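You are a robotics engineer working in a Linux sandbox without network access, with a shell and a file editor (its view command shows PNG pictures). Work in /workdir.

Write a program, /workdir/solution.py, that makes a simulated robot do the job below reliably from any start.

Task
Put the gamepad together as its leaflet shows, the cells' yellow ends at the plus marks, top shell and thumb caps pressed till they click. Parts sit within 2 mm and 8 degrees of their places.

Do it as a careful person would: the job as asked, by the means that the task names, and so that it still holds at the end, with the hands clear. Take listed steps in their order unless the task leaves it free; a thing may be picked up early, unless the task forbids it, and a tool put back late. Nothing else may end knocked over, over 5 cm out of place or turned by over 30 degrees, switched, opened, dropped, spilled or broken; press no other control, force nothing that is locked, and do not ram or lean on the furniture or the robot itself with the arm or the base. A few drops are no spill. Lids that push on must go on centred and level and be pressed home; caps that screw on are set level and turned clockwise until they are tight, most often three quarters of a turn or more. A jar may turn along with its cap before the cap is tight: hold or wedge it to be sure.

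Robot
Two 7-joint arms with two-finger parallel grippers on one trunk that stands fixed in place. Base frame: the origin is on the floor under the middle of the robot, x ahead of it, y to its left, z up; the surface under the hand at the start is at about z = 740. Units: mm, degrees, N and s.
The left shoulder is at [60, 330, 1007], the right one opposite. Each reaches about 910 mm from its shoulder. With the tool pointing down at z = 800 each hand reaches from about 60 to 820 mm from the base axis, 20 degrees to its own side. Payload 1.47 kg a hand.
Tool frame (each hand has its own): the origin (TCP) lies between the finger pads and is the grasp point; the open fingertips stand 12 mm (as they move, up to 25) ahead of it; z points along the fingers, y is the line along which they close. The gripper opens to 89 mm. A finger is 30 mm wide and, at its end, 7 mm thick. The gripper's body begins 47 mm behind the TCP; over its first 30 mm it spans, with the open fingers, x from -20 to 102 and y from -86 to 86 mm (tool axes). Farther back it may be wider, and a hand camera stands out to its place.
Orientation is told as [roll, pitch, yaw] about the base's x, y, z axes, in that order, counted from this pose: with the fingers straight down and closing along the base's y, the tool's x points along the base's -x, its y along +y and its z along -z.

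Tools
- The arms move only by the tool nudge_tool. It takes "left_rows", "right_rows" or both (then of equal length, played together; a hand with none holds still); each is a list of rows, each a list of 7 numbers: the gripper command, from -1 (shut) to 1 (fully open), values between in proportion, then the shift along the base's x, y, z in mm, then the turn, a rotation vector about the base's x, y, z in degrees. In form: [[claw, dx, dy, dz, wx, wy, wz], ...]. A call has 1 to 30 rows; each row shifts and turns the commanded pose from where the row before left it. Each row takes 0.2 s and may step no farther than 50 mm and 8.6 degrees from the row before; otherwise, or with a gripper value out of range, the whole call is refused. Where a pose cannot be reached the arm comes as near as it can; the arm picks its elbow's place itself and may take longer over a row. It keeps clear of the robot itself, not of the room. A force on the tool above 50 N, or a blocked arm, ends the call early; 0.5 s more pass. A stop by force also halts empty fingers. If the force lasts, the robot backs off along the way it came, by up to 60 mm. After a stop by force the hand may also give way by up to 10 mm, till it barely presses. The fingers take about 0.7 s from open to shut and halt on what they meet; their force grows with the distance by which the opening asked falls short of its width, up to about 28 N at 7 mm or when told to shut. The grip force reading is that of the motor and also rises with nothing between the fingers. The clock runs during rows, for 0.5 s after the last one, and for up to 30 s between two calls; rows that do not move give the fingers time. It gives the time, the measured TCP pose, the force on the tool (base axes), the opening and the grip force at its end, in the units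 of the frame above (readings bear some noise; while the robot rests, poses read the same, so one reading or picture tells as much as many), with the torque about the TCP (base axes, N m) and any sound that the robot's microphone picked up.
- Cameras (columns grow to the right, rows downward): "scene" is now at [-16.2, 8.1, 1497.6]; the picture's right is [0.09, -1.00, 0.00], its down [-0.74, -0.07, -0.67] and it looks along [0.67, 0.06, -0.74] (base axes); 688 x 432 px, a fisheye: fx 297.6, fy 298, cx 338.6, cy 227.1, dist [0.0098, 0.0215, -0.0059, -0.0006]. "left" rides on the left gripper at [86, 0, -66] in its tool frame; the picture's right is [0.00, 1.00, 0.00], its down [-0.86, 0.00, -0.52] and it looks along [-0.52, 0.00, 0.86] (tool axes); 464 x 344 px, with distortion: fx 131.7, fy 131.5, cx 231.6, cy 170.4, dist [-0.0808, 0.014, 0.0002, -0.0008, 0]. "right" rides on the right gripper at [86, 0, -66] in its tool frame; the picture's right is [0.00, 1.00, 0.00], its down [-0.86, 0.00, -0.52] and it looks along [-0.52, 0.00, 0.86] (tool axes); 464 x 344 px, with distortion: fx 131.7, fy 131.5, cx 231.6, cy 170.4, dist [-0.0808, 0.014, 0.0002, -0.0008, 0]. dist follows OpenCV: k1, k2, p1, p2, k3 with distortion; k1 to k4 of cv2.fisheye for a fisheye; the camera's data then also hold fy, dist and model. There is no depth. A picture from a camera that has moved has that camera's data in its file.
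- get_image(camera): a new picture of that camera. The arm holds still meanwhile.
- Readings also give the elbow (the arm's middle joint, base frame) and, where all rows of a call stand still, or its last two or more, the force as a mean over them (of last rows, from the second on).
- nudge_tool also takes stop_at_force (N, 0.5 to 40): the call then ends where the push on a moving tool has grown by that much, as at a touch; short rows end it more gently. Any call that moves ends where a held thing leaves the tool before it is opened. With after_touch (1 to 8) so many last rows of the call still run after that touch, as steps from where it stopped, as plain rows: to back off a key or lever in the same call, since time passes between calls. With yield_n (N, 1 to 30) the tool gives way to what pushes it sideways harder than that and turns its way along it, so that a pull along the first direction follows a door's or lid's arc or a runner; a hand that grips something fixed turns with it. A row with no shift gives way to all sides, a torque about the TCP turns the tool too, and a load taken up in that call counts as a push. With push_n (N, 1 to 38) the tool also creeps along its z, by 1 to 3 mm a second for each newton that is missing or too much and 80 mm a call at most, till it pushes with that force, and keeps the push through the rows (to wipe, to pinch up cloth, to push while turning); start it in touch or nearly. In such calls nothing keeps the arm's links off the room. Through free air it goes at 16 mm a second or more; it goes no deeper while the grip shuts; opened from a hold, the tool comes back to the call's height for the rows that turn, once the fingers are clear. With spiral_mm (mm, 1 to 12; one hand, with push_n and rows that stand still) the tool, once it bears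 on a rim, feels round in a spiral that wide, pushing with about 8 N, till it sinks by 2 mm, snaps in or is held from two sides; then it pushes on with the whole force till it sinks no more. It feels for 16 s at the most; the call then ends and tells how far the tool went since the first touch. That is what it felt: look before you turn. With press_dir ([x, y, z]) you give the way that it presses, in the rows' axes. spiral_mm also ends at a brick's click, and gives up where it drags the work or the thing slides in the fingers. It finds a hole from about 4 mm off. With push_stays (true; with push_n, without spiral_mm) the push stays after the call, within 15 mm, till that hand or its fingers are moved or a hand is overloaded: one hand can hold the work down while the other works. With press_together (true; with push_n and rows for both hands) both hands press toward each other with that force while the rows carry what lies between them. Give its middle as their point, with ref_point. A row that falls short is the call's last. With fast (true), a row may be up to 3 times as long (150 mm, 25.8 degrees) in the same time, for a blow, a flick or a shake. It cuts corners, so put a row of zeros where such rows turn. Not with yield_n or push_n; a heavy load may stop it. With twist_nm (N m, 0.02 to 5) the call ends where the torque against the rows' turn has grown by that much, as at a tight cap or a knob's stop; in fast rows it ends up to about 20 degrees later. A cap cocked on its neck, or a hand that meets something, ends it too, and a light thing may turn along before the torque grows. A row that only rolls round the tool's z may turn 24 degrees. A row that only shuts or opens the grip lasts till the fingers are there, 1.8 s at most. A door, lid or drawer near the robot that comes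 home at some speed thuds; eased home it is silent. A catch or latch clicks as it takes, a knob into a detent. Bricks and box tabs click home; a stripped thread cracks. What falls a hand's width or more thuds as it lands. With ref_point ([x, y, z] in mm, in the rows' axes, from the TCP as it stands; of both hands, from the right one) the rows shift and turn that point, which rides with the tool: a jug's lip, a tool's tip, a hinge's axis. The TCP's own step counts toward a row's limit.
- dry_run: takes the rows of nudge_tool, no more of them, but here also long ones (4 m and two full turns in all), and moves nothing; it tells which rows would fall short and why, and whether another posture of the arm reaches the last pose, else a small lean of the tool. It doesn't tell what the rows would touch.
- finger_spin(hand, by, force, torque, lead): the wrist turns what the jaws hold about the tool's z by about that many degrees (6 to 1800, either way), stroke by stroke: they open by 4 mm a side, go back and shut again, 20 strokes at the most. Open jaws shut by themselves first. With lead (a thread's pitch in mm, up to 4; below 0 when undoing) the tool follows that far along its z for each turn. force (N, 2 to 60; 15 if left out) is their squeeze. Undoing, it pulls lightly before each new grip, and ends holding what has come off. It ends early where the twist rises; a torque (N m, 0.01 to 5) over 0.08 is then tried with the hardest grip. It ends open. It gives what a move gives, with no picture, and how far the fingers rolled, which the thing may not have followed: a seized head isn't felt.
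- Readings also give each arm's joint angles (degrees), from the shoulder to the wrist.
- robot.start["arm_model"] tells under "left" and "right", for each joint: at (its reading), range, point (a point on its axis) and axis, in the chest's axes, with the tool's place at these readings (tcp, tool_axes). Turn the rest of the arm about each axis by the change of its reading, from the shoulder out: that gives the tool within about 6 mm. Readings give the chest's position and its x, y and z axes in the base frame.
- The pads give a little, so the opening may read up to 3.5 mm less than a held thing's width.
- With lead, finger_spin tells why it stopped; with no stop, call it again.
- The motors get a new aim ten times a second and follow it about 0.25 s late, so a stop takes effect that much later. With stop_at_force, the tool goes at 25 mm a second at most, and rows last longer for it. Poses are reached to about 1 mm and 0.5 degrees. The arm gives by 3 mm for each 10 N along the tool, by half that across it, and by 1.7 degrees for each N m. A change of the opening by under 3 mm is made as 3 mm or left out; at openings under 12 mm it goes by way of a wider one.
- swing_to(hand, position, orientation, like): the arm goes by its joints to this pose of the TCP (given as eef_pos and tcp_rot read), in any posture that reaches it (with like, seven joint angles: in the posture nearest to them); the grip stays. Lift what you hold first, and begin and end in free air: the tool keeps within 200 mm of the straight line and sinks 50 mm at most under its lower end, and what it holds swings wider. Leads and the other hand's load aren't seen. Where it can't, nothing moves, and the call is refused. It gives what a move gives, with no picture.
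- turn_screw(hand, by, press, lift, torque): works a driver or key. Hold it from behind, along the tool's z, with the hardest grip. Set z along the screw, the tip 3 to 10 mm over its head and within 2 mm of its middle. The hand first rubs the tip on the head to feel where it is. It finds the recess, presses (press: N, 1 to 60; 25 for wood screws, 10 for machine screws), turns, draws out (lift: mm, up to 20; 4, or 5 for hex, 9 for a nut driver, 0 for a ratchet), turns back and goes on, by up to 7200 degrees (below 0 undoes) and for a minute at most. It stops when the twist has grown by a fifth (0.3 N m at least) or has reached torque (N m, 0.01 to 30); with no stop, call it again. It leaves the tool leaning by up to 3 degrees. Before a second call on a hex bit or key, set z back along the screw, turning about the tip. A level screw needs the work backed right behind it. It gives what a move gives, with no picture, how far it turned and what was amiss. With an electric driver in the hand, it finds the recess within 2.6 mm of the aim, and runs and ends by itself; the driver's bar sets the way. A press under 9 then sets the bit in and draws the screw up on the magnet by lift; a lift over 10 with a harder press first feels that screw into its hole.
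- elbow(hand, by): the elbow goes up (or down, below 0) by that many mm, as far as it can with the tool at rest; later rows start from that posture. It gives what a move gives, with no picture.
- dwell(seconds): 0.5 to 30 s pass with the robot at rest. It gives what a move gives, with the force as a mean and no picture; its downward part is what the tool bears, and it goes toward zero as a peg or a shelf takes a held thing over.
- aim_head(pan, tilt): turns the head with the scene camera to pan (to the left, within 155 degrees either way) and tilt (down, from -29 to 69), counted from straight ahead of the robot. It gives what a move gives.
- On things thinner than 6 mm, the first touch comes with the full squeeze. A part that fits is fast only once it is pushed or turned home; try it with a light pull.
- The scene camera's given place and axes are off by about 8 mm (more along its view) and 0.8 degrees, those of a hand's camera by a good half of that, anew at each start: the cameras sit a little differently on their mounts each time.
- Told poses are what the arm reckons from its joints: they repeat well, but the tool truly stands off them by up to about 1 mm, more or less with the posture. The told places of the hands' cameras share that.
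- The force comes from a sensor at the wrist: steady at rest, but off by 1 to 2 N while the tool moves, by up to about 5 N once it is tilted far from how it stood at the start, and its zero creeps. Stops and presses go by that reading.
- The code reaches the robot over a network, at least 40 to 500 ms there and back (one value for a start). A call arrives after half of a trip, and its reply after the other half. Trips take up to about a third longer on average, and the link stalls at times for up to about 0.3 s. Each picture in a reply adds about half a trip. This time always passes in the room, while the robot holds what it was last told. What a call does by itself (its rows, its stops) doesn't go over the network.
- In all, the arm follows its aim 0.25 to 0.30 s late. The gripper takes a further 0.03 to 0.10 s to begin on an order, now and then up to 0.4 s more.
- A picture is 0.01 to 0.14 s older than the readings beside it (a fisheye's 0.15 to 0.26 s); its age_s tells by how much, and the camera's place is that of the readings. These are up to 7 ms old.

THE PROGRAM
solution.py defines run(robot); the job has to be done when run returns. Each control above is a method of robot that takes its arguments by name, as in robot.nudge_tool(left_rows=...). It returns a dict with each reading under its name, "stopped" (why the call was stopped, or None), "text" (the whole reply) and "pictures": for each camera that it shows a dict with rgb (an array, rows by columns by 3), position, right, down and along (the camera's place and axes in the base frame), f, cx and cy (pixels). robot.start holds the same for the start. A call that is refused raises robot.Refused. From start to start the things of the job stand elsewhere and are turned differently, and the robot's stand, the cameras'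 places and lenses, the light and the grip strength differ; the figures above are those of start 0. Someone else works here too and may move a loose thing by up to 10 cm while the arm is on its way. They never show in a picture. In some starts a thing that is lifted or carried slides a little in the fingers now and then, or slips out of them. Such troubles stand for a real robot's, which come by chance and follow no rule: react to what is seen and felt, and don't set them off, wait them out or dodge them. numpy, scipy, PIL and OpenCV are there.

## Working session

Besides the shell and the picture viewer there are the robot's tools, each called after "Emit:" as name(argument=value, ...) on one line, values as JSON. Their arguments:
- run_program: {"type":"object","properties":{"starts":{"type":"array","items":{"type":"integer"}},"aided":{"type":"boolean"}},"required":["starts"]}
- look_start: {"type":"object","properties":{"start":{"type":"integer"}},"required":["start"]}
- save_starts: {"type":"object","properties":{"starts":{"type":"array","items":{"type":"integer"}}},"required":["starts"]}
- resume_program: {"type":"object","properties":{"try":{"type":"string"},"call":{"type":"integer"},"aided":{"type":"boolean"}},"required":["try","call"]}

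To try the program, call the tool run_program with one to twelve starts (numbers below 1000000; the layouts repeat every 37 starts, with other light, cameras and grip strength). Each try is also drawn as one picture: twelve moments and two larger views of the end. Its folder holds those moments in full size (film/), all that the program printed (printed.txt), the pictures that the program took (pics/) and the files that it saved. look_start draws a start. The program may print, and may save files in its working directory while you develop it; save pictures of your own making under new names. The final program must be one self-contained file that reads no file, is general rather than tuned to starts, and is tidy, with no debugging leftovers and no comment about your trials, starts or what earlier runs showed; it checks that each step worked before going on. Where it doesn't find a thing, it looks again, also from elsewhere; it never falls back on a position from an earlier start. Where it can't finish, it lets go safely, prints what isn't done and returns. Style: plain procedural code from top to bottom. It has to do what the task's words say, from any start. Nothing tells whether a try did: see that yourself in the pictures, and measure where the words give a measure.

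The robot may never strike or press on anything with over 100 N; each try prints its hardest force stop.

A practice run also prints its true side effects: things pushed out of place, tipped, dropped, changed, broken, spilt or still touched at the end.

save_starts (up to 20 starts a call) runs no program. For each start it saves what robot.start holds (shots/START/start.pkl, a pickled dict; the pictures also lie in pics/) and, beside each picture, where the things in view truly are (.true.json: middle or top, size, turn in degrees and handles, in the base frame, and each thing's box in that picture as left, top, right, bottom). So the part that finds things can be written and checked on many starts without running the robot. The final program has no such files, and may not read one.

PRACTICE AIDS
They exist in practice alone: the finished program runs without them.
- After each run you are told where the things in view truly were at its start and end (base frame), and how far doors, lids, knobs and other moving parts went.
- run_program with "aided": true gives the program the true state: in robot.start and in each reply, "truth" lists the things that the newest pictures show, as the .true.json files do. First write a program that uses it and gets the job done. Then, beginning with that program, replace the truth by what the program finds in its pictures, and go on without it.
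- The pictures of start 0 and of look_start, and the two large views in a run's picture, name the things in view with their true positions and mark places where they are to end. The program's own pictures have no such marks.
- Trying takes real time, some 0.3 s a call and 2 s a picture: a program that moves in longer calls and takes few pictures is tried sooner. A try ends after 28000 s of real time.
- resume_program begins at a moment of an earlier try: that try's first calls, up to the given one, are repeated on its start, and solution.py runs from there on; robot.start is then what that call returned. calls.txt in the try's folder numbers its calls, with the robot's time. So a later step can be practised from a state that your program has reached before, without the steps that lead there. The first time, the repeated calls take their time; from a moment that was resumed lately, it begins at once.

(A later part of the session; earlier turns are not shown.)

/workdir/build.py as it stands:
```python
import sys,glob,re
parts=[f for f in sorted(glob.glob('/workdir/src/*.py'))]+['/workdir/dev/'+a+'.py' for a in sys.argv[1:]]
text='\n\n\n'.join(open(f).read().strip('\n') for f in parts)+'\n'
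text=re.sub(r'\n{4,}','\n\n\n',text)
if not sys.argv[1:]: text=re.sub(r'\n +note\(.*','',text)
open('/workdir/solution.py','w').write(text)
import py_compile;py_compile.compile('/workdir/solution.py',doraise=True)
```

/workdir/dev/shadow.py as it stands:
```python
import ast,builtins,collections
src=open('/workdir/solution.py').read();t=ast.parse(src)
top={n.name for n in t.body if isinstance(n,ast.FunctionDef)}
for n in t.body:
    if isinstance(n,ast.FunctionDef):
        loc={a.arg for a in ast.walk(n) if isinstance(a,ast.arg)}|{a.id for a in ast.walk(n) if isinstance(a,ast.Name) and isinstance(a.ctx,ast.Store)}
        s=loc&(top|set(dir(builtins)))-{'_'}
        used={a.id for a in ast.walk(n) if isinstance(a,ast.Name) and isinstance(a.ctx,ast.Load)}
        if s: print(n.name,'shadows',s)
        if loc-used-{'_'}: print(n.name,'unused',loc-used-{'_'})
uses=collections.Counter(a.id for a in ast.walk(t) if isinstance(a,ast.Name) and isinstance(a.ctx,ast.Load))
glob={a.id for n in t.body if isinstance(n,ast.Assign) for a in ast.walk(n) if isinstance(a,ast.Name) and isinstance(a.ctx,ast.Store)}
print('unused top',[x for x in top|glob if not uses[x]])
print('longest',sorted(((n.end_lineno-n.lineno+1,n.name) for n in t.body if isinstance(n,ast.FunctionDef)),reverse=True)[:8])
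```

```bash
cd /workdir && python3 dev/sd.py 041 | cut -c1-800
```

```text
== 041_start145
 speaker c51: FALL(584.1 79.4 788.9) rejected {71 585 113 756 -78/0} (5 looks) <f9 ok q0 585 113 756 0/1 1.3> fetch [588.3 110.8 785.2 | -7.5 -13.0 150.0] 18 18 laid 0 [431. 80. 740.] {91 430 81 745 -167/0} <f10 ok q0 430 81 745 0/2 1.7> t7.1 p0.3
 left cell c154: FALL(594.3 188.7 814.6) rejected {174 584 250 749 -82/37} {174 543 264 749 -83/0} <f30 ok q0 584 251 750 -82/44 1.7 0.8> fetch [583.2 254.9 769.9 | 14.9 2.0 -82.4] 10 10 laid 0 [580. 250. 746.] {185 584 251 749 -82/40} {185 542 264 749 -83/2} <f32 ok q0 584 251 749 -82/32 1.8 0.8> fetch [586.1 233.5 768.4 | 14.9 2.1 -82.0] 10 10 laid 0 [431. 80. 740.] {197 439 79 745 -90/94} <f34 ok q0 439 80 745 -90/42 1.7 0.8> fetch [441.7 80.5 764.1 | 0.0 0.0 15.4] 44 44 laid 0 [431. 80. 740.] {209 440 78 745 -93/166} <f36 ok q0 441 79 745 -92/4 1.7 0.8> t-0.1 p0.6
 direction pad c315: FALL(545.0 -63.9 828.7) rejected {335 538 -83 754 -94/0} <f67 ok q0 538 -83 755 86/1 2.1 1.5q2 1.4q1> t-0.3 p-0.0
== 041_start146
 right motor c97: (3 looks) FALL(600.3 15.5 812.6) rejected {119 617 75 754 -102/0} {119 554 -13 761 -91/0} <f21 no q1 616 9 751 117/36 1.8 1.8 1.6> <f24 no q1 556 -40 745 -9/24 1.2> <f25 ok q0 616 75 754 -99/5 2.0 1.1 1.1> t6.3 t3.2 yaw 2.4 p-1.0
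 left cell c150: FALL(582.5 12.7 814.5) rejected {170 567 129 749 -106/0} {170 560 43 745 -108/24} <f38 ok q0 559 44 745 -107/23 1.7> t-0.5 p-0.5
 left stick c235: FALL(584.2 -50.7 807.5) rejected {256 657 -223 756 -91/0} {256 581 -74 781 -88/0} (5 looks) <f59 no q0 747 -25 763 119/21 1.0 1.0 1.0> (4 looks) <f62 ok q0 657 -224 756 -92/0 2.0 1.3 1.3> t-0.3 p-0.5
 right stick c293: (12 looks) {315 585 -51 776 -89/0} {315 533 -72 755 -91/110} <f71 no q0 748 -23 764 -142/9 1.0 1.0 1.0> <f76 no q0 749 -22 763 -136/12 1.0 1.0 0.9> (5 looks) <f79 no q1 533 -74 754 177/24 0.9 0.6 0.6> <f85 no q1 553 -127 756 -59/7 0.7 0.7q0 0.6q0> (14 looks) <f89 no q1 715 -87 754 147/22 0.6 0.6 0.6> (12 looks) <f91 no q0 728 -48 752 -147/20 0.6 0.6q1 0.6q1> <f95 no q1 552 -11 765 -25/6 0.6 0.4 0.4> <f98 no q0 723 -85 752 -146/15 0.6 0.6 0.5q1> <f101 no q1 728 -48 756 42/14 0.7 0.7 0.7q0> (3 looks) <f105 no q0 554 -132 761 103/52 0.5> FAILED by time
 left cap c489: FALL(709.4 -262.3 829.0) rejected {513 721 -226 751 -91/0} {513 684 -277 751 -92/180} <f133 ok q2 684 -278 753 0/1 2.0 2.0q0 1.5q1> fetch [683.7 -277.4 770.2 | -1.3 -0.8 -60.0] 18 18 laid 2 [431. -69. 740.] {543 430 -67 747 167/0} <f137 ok q0 430 -68 748 -0/1 2.1 1.8q2 1.7q1> t6.2 t0.7 p0.4 p-0.7
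 right cap c571: (3 looks) FALL(661.6 -165.1 837.5) fetch [586.0 -87.7 807.8 | 0.0 0.0 -89.8] 18 18 rejected {602 720 -243 753 92/90} {602 586 -49 788 167/0} (4 looks) <f152 ok q1 720 -244 752 3/23 1.9 1.5q0 1.4> fetch [719.8 -244.4 768.5 | 0.0 0.0 -176.8] 18 18 laid 1 [431. -69. 740.] {629 431 -41 747 -35/180} <f156 ok q2 432 -41 749 0/1 2.1 2.0q0 1.1q1> fetch [431.4 -41.2 765.8 | -0.2 -0.7 -45.0] 18 18 laid 2 [431. -69. 740.] {659 431 -67 747 123/0} <f160 ok q0 431 -67 748 -0/2 2.1 1.8q2 1.6q1> t1.8 fetch [586.2 -87.5 807.8 | 0.0 0.0 -134.7] 18 18 rejected {690 586 -86 772 125/0} <f171 no q0 586 -88 779 0/8 1.8 1.6q1 1.5q2> <f175 no q0 585 -87 778 -1/11 1.6 1.3q2 1.0q1> (18 looks) <f181 no q0 627 -375 737 -1/9 0.6 0.6q1 0.5q1> FAILED right cap
== 041_start147
 speaker c51: FALL(585.6 51.2 804.3) rejected {71 585 185 749 126/0} (3 looks) <f9 ok q0 585 185 749 0/0 1.9> t4.9 p-0.4
 left motor c92: FALL(575.6 117.4 810.5) rejected {112 637 226 754 -111/0} {112 607 162 754 -110/0} <f19 ok q1 619 105 757 145/36 1.1 0.5 0.5> <f22 ok q0 607 161 754 -110/5 1.8 1.0 0.6q1> t3.0 yaw 3.4 yaw 0.0 p-1.0
 left stick c225: FALL(592.8 29.0 809.8) fetch [587.3 50.1 794.4 | 0.0 0.0 -89.1] 16 25 rejected {252 683 -141 756 -94/0} {252 690 -70 752 -16/0} (8 looks) <f54 ok q0 683 -141 757 -94/1 2.0 1.3 1.3> t0.0 p-0.2
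 right stick c284: (8 looks) NOLIFT DROP NOLIFT DROP {318 586 49 776 -89/0} {318 690 -67 752 -15/0} <f65 ok q0 690 -67 752 -15/1 1.7 1.0 1.0> fetch [680.4 -62.6 770.1 | 0.0 0.0 164.6] 16 25 laid 0 [431. 30. 740.] {331 431 30 752 -89/0} <f70 ok q0 431 30 752 -89/0 1.7 1.7 1.0> FALL(489.6 23.0 827.0) rejected {351 414 28 752 -47/0} <f77 ok q0 414 28 753 -48/1 1.7 1.0 1.0> t-0.9 p-0.5
 button pad c411: FALL(575.6 -123.2 829.6) rejected {431 559 -184 755 -93/0} <f100 ok q0 559 -184 755 -94/2 2.0 1.5 0.4q1> t3.2 t3.9 t1.0 p-0.3
== 041_start148
 speaker c51: FALL(553.1 -6.6 804.6) rejected {72 571 49 745 -119/0} (8 looks) <f9 no q2 690 -240 753 0/3 1.7> <f10 no q2 690 -239 752 -0/4 1.6 1.5q1> <f12 no q2 688 -291 753 0/2 1.7 1.6q1> <f14 no q2 688 -291 753 -0/2 1.6> <f15 ok q0 572 49 745 -0/3 1.4> NOLIFT <f17 ok q0 571 49 746 -0/1 1.4> fetch [571.3 39.9 765.6 | -0.6 -0.1 -90.1] 18 18 laid 0 [381. -70. 740.] {126 380 -70 745 151/0} <f18 ok q0 379 -71 745 0/2 1.8 0.8q2> t6.4 p0.2
 left motor c145: FALL(609.2 80.9 809.4) rejected {166 622 146 754 -88/0} {166 623 94 754 -87/0} <f29 ok q0 623 94 754 -83/1 1.9 0.5q1> t2.7 yaw -1.7 p-0.6
 right motor c185: (4 looks) FALL(504.6 -126.9 797.9) rejected {210 541 -102 761 -81/91} {210 504 -13 761 -90/0} (3 looks) <f40 ok q1 540 -102 760 12/28 1.3 1.2 1.2> <f45 ok q1 540 -102 761 15/5 1.5 1.5 1.0> fetch [539.1 -97.0 785.8 | 0.0 0.0 104.7] 20 21 laid 1 [381. -70. 740.] {236 390 -69 750 179/91} <f48 ok q1 389 -69 749 -91/18 1.4 1.3 1.3> fetch [388.9 -63.7 764.4 | 0.0 0.0 -91.1] 20 20 laid 1 [381. -70. 740.] {257 381 -69 750 -153/0} <f54 ok q0 380 -69 750 -152/3 2.1 2.1 2.1> t4.7 t2.5 yaw -1.1 p-0.7
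 right cell c298: (3 looks) FALL(556.5 -97.7 814.0) rejected {321 539 -24 756 -125/84} {321 556 -44 756 -90/0} (5 looks) <f70 ok q0 537 -24 757 -124/13 1.6> fetch [531.2 -24.0 785.1 | 0.0 0.0 -34.2] 35 50 laid 0 [538. -25. 752.] {338 539 -25 756 -124/71} {338 555 -44 756 -89/0} (16 looks) <f71 no q0 525 -51 752 73/22 0.9> (5 looks) FAILED right cell
 direction pad c478: FALL(552.0 -21.9 807.7) rejected {498 653 -81 750 -170/0} <f91 no q1 548 -7 755 108/7 0.3> <f92 ok q0 652 -81 751 9/1 1.8 0.5q1 0.5q2> NOLIFT <f96 ok q0 652 -81 750 10/1 1.8 0.5q2> fetch [652.6 -82.0 780.3 | 22.6 18.8 -50.4] 22 35 DROP laid 0 [652. -81. 740.] {521 644 -82 750 167/0} <f98 ok q0 642 -82 751 77/0 1.6 0.5q2> NOLIFT <f101 ok q0 642 -82 751 77/1 1.7 0.7q2 0.6q2> fetch [636.6 -80.3 769.8 | -0.1 0.5 166.8] 22 26 laid 0 [381. -70. 740.] {544 381 -70 750 1/0} <f104 ok q0 379 -71 751 1/0 2.1 1.3q2 1.0q1> t-0.6 p-0.2
 left cap c625: FALL(578.0 -118.7 828.3) rejected {649 691 -240 751 -93/0} {649 711 -168 747 -85/180} <f135 ok q2 710 -168 748 -0/1 2.0 2.0q0 0.8q1> fetch [710.0 -168.0 765.1 | -0.5 -0.3 -45.0] 18 18 laid 2 [381. -70. 740.] {679 383 -70 749 180/90} <f139 ok q1 381 -70 749 -90/5 1.8 1.4 1.3q0> fetch [381.2 -70.0 764.4 | 0.0 0.0 -45.2] 22 22 laid 1 [381. -70. 740.] {700 382 -51 749 169/90} <f143 ok q1 381 -52 749 79/11 1.7 1.3 1.2q0> fetch [380.8 -52.3 764.7 | 0.0 0.0 -101.0] 18 18 laid 1 [381. -70. 740.] {721 380 -62 747 -35/0} <f147 ok q0 379 -63 748 0/1 2.1 1.8q2 1.7q1> t0.7 p0.8 p-0.3
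 right cap c747: (3 looks) FALL(596.9 -149.3 837.3) rejected {773 492 -171 749 -94/90} <f164 ok q1 491 -172 748 175/2 1.9 1.4 1.3q0> fetch [490.7 -177.9 764.4 | 0.0 0.0 -95.0] 15 15 laid 1 [381. -70. 740.] {796 380 -65 747 77/0} {796 536 -49 788 -35/0} <f168 ok q0 379 -66 747 0/1 2.1 1.8q2 1.6q1> t6.9 t7.0 t6.9 t6.9 t1.3 p0.9 p0.1
== 041_start149
 speaker c51: FALL(583.8 -70.9 804.3) rejected {72 586 -7 760 -7/94} (4 looks) <f12 ok q1 585 -6 762 75/8 1.4 1.4 1.4> fetch [584.9 -7.2 785.9 | 0.0 0.0 74.6] 18 18 laid 1 [430. -70. 740.] {95 431 -63 745 119/0} <f13 ok q0 430 -63 745 0/1 1.7> t6.6 p0.2
 right motor c134: (4 looks) FALL(624.3 32.4 811.7) rejected {158 554 -13 761 -91/0} {158 642 72 754 -89/0} <f30 no q1 626 7 747 -4/29 1.4 1.3 0.7> <f31 ok q0 642 72 753 -88/5 2.0 1.0 0.6q1> t3.7 yaw -0.4 p-0.7
 direction pad c283: FALL(596.3 -82.1 828.7) rejected {303 559 -221 754 1/0} (3 looks) <f69 ok q0 559 -221 755 1/0 1.9 1.3q2 1.0q1> t-0.4 p0.2
 button pad c345: FALL(595.0 -178.7 830.4) rejected {365 585 -232 755 -85/0} <f87 ok q0 584 -232 755 -85/1 2.0 1.5> t-0.7 p-0.3
 left cap c410: FALL(585.0 -47.6 828.0) rejected {434 763 -220 751 -89/0} {434 589 -76 790 -105/180} <f106 ok q2 589 -75 792 0/1 1.9 1.8q0 1.2q1> fetch [588.5 -75.0 809.3 | -0.8 -0.2 90.0] 18 18 laid 2 [430. -70. 740.] {465 431 -68 747 170/0} <f110 ok q0 431 -68 748 0/1 2.1 1.8q2 1.0q1> t6.4 t0.6 p1.0 p-0.2
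== 041_start150
 left motor c70: FALL(607.2 208.8 810.3) rejected {90 616 227 754 -79/0} {90 628 175 754 -78/0} <f14 ok q0 617 226 754 -77/2 2.1 0.9q1 0.7q1> t3.6 yaw 3.2 yaw 1.3 p-0.6
 left stick c197: (4 looks) FALL(534.2 0.4 807.5) rejected {222 559 -34 779 -90/0} {226 645 -174 756 -85/0} (6 looks) <f47 ok q0 645 -174 756 -86/1 1.9 1.3 1.2> t4.4 t4.4 t4.3 t4.3 t4.1 t4.3 t4.3 t4.2 t4.2 t4.5 t4.1 t4.0 t4.0 t4.1 t4.1 t3.8 t3.9 t4.1 NOSEAT {290 381 -19 752 -89/0} {290 562 5 778 -90/13} <f58 ok q0 381 -19 751 -89/0 1.7 1.1 1.1> t4.4 t4.4 t4.6 t4.1 t4.5 t4.4 t4.9 t4.4 t4.3 t4.4 t5.0 t4.7 t5.1 t4.4 t4.6 t5.0 t4.7 t4.5 NOSEAT {344 381 -19 752 -90/0} <f69 ok q0 381 -19 752 -90/0 1.7 1.1 1.0> t4.8 t5.1 t5.1 t4.7 t4.5 t4.7 t4.9 t4.9 t4.8 t3.5 t4.4 t4.9 t6.4 t5.8 t5.1 t6.6 t5.7 t5.8 NOSEAT FAILED by time
 top shell c545: t10.2 t10.7 t10.1 t10.2 t10.5 t10.3 t10.4 t10.1 t10.5 t10.2 t10.4 t10.5 t10.8 t10.1 t10.6 t10.7 t10.4 t10.4 NOSEAT {601 380 -20 751 -90/0} <f122 ok q0 381 -19 751 -90/1 1.6 1.6> t10.4 t10.6 t10.4 t10.5 t10.5 t10.5 t10.4 t10.5 t10.3 t10.9 t10.1 t10.7 t10.5 t10.6 t10.3 t10.7 t10.6 t10.6 NOSEAT {657 380 -19 751 -89/0} <f133 ok q0 380 -19 751 -89/1 1.5 1.5> t10.4 t10.4 t10.3 t10.4 t10.4 t10.5 t10.3 t10.3 t10.3 t10.3 t10.4 t10.5 t10.3 t10.4 t10.3 t10.4 t10.6 t10.7 NOSEAT {713 381 -20 751 -89/0} <f142 ok q0 381 -20 751 -89/1 1.6 1.6> t8.7 t8.7 t8.8 t9.0 t8.8 t8.9 t8.9 t8.6 t8.7 t12.0 t12.3 t12.5 t12.0 t12.5 t12.4 t12.1 t12.7 t12.0 NOSEAT FAILED by time
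```

```bash
cd /workdir && awk '/NOTE let fall/{n++} n==2' runs/041_start150/log.txt | head -50 | cut -c1-190; echo; awk '/STEP left stick/,/STEP right stick/' runs/041_start146/log.txt | awk '/NOTE let fall/{n++} n==1' | head -40 | cut -c1-190
```

```text
   NOTE let fall 15 of 16 [534.2 0.4 807.5 | -0.2 -0.1 -89.6]
  c212 [534.3 0.0 807.6 | -0.2 -0.1 -89.6] F[0.1, 0.3, 0.5] w0.0  
  c213 [534.3 0.0 807.6 | -0.2 -0.1 -89.6] F[0.1, 0.2, 0.4] w3.9  
   fit044 [0.51] stick module [534.9 0.4 764.5 | 0.0 0.0 -87.9] d[-1.0, 0.8, -0.0, 0.0, 0.0, 1.8]
      JUDGE 0.18
   fit045 [0.44] stick module [535.2 -0.7 764.5 | 0.0 0.0 -89.4] d[-0.0, 1.0, -0.0, 0.0, 0.0, 0.3]
      JUDGE 0.06
   fit046 [0.69] stick module [534.9 2.0 764.5 | 0.0 0.0 -88.8] d[-2.7, 0.7, -0.0, 0.0, 0.0, 0.9]
      JUDGE 0.38
   NOTE rejected
   TRUE 222 [559, -34, 779] yaw -90.0 tilt 0 z [767.0, 791.0]
   SEARCH stick module [222] [560.3 -35.5 764.5 | 0.0 0.0 -90.0] 2 0.94
   SEARCH stick module [224] [727.1 37.8 740.0 | 0.0 0.0 63.5] 1 0.64
   SEARCH stick module q1 [224] [506.0 36.5 763.2 | 0.0 0.0 89.2] 3 0.76
   TRUE 226 [645, -174, 756] yaw -85.0 tilt 0 z [744.0, 767.0]
   SEARCH stick module [226] [713.6 35.8 740.0 | 0.0 0.0 -138.2] 8 1.22
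   SEARCH stick module q1 [226] [674.2 -24.8 740.0 | 0.0 0.0 123.5] 6 1.0
   SEARCH stick module q1 [226] [640.4 -172.7 740.0 | 0.0 0.0 -165.1] 6 0.9
   SEARCH stick module q1 [226] [548.9 -89.5 748.3 | 0.0 0.0 -1.7] 1 0.63
   SEARCH stick module [229] [518.1 24.2 751.0 | 0.0 0.0 -53.4] 1 0.62
   SEARCH stick module q1 [229] [707.4 33.5 740.0 | 0.0 0.0 170.8] 1 0.63
   SEARCH stick module q1 [229] [668.3 18.3 740.0 | 0.0 0.0 -23.5] 1 0.7
   SEARCH stick module q1 [229] [722.6 47.0 740.0 | 0.0 0.0 -119.4] 2 0.65
   SEARCH stick module [232] none
   SEARCH stick module q1 [232] [512.5 -60.9 764.5 | 0.0 0.0 177.8] 2 0.69
   SEARCH stick module q1 [232] [516.4 -67.7 759.8 | 0.0 0.0 169.0] 2 1.08
   SEARCH stick module [234] [647.8 -176.6 740.0 | 0.0 0.0 -86.1] 5 2.33
   SEARCH stick module q1 [234] [648.2 -170.7 740.0 | 0.0 0.0 9.6] 3 0.94
   SEARCH stick module q1 [234] [648.6 -173.5 740.0 | 0.0 0.0 1.6] 3 0.8
   SEARCH stick module q1 [234] [637.7 -172.0 740.0 | 0.0 0.0 -179.8] 3 0.86
   SEARCH stick module [236] [645.0 -174.7 740.0 | 0.0 0.0 -85.7] 4 1.65
   SEARCH stick module q1 [236] [576.2 -209.0 740.0 | 0.0 0.0 -173.2] 1 0.84
   SEARCH stick module q1 [236] [575.6 -206.8 740.0 | 0.0 0.0 -172.0] 1 1.04
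   fit047 [0.82 0.86] stick module [645.2 -174.3 745.1 | -0.7 -0.5 -86.0] d[-0.5, 0.1, 5.1, 0.4, -0.7, -0.2]
      JUDGE 2.05
   fit048 [0.68 0.69] stick module [646.4 -172.8 744.8 | 1.4 -9.9 -175.8] d[-0.6, -0.2, 4.7, -0.6, 9.9, -0.6]
      JUDGE 1.26
   fit049 [0.72 0.75] stick module [645.4 -174.5 744.7 | -9.5 -1.1 93.3] d[0.5, -0.1, 4.5, -0.6, 9.5, 0.9]
      JUDGE 1.36
   fit050 [0.63 0.72] stick module [646.7 -172.7 746.0 | 0.3 -2.9 4.7] d[0.3, 0.3, 6.0, 0.1, -2.9, 1.0]
      JUDGE 1.44
   RIVALS False [('direction pad', 522.0, -184.0), ('thumb cap', 713.0, -222.0), ('thumb cap', 709.0, -170.0), ('menu strip', 585.0, -207.0), ('menu strip', 585.0, -207.0)]
   CONFIRM f47 ok q0 645 -174 756 -86/1 1.9 1.3 1.2
   fit051 [0.81 0.87] stick module [645.0 -174.4 744.0 | 0.0 0.0 -85.5] d[0.2, -0.1, -0.0, 0.0, 0.0, 0.4]
      JUDGE 2.02
  c241 [645.6 -174.3 796.7 | -0.2 0.1 -85.4] F[0.1, 0.2, 0.4] w28.3 {'stop_at_force': 5} 
  c242 [645.8 -174.6 774.1 | -0.2 0.1 -85.4] F[0.0, 0.2, 0.3] w28.3 {'stop_at_force': 5} 
  c243 [645.7 -174.2 775.4 | -0.2 0.1 -85.4] F[0.1, 0.3, 0.2] w17.6  
   fit052 [0.68] board [545.4 -17.8 762.4 | -0.1 0.1 -89.5] d[-1.8, -0.4, 0.1, -0.1, -0.1, 0.2]
   fit053 [0.5] stick module held [-0.5 -0.8 -31.2 | 0.1 2.3 -0.4] d[-0.2, -0.2, 0.1, 0.0, 2.1, -0.3]

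   NOTE let fall 15 of 15 [584.2 -50.7 807.5 | -0.1 -0.1 -90.4]
  c246 [584.7 -50.7 808.1 | -0.1 -0.1 -90.4] F[-0.2, 0.1, 0.4] w0.0  
  c247 [584.8 -50.8 808.5 | -0.2 -0.1 -90.4] F[0.1, 0.0, 0.9] w4.1  
   fit055 [0.5] stick module [585.4 -51.9 764.5 | 0.0 0.0 -90.3] d[1.6, 0.7, -0.0, 0.0, 0.0, -0.3]
      JUDGE 0.11
   fit056 [0.38] stick module [585.2 -51.8 764.5 | 0.0 0.0 -90.6] d[1.4, 0.5, -0.0, 0.0, 0.0, -0.5]
      JUDGE 0.07
   fit057 [0.61] stick module [585.6 -52.5 764.5 | 0.0 0.0 -93.4] d[2.2, 0.8, -0.0, 0.0, 0.0, -3.3]
      JUDGE 0.16
   NOTE rejected
   TRUE 256 [657, -223, 756] yaw -91.0 tilt 0 z [744.0, 767.0]
   TRUE 256 [581, -74, 781] yaw -88.0 tilt 0 z [769.0, 793.0]
   SEARCH stick module [256] none
   SEARCH stick module q1 [256] [559.7 -14.2 763.9 | 0.0 0.0 47.9] 1 0.62
   SEARCH stick module [258] [765.8 -19.7 740.0 | 0.0 0.0 54.1] 4 0.93
   SEARCH stick module q1 [258] [735.6 -46.7 740.0 | 0.0 0.0 88.2] 1 0.68
   SEARCH stick module q1 [258] [556.5 -15.5 763.9 | 0.0 0.0 49.7] 3 0.71
   SEARCH stick module [260] [752.7 -22.2 740.0 | 0.0 0.0 -134.2] 8 1.31
   SEARCH stick module q1 [260] [723.0 -88.2 740.0 | 0.0 0.0 33.1] 7 1.0
   SEARCH stick module q1 [260] [714.9 -90.2 740.0 | 0.0 0.0 154.9] 7 0.95
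   SEARCH stick module q1 [260] [597.2 -142.5 748.3 | 0.0 0.0 126.0] 1 0.85
   SEARCH stick module [262] [719.6 -55.4 740.0 | 0.0 0.0 -50.5] 8 1.09
   SEARCH stick module q1 [262] [711.2 -101.4 740.0 | 0.0 0.0 -119.9] 7 1.05
   SEARCH stick module q1 [262] [718.8 -49.4 740.0 | 0.0 0.0 97.5] 6 0.79
   fit058 [0.59 0.6 ] stick module [748.5 -22.6 756.0 | -0.4 -14.7 45.8] d[-0.5, 1.8, 15.7, -10.4, -10.4, 4.9]
      JUDGE 0.96
   fit059 [0.59 0.61] stick module [749.0 -22.0 751.9 | 17.5 -11.0 118.9] d[-1.0, -1.9, 11.2, -18.5, -9.2, -5.0]
      JUDGE 1.06
   fit060 [0.6  0.58] stick module [746.5 -24.8 752.9 | -9.4 12.1 -139.4] d[-2.8, -1.1, 12.5, -0.7, -15.3, 0.3]
      JUDGE 0.98
   fit061 [0.55 0.62] stick module [748.5 -22.8 755.0 | 12.5 -1.0 -47.3] d[0.3, 0.7, 14.8, 8.9, 8.8, 3.8]
      JUDGE 1.04
   RIVALS True [('top shell', 717.0, -68.0)]
   CONFIRM f59 no q0 747 -25 763 119/21 1.0 1.0 1.0
   SEARCH stick module [267] [764.5 -29.2 740.0 | 0.0 0.0 102.8] 3 0.84
   SEARCH stick module q1 [267] [762.3 -9.4 740.0 | 0.0 0.0 -114.6] 2 0.7
   SEARCH stick module [270] [585.4 -75.3 764.5 | 0.0 0.0 -90.0] 1 0.82
   SEARCH stick module q1 [270] [566.7 -113.0 759.1 | 0.0 0.0 175.7] 1 0.76
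   SEARCH stick module q1 [270] [566.2 -117.7 759.8 | 0.0 0.0 161.6] 3 1.11
   SEARCH stick module q1 [270] [563.4 -144.2 748.3 | 0.0 0.0 55.3] 1 0.66
```

```bash
cd /workdir && python3 build.py && python3 dev/shadow.py && awk 'length>120' solution.py; grep -n "note(\|pickle\|open(\|truth" solution.py; cp solution.py /tmp/solution_042.py; cp -r src /tmp/src_042; wc -l solution.py
```

```text
unused top ['run']
longest [(44, 'draw'), (36, 'compare'), (34, 'candidates'), (33, 'put_in'), (33, 'calibrate'), (31, 'plan_fetch'), (30, 'fit'), (28, 'locate')]
1047:    """Find the other loose parts in the view. Tells whether this part is in truth a piece of something else."""
1591 solution.py
```

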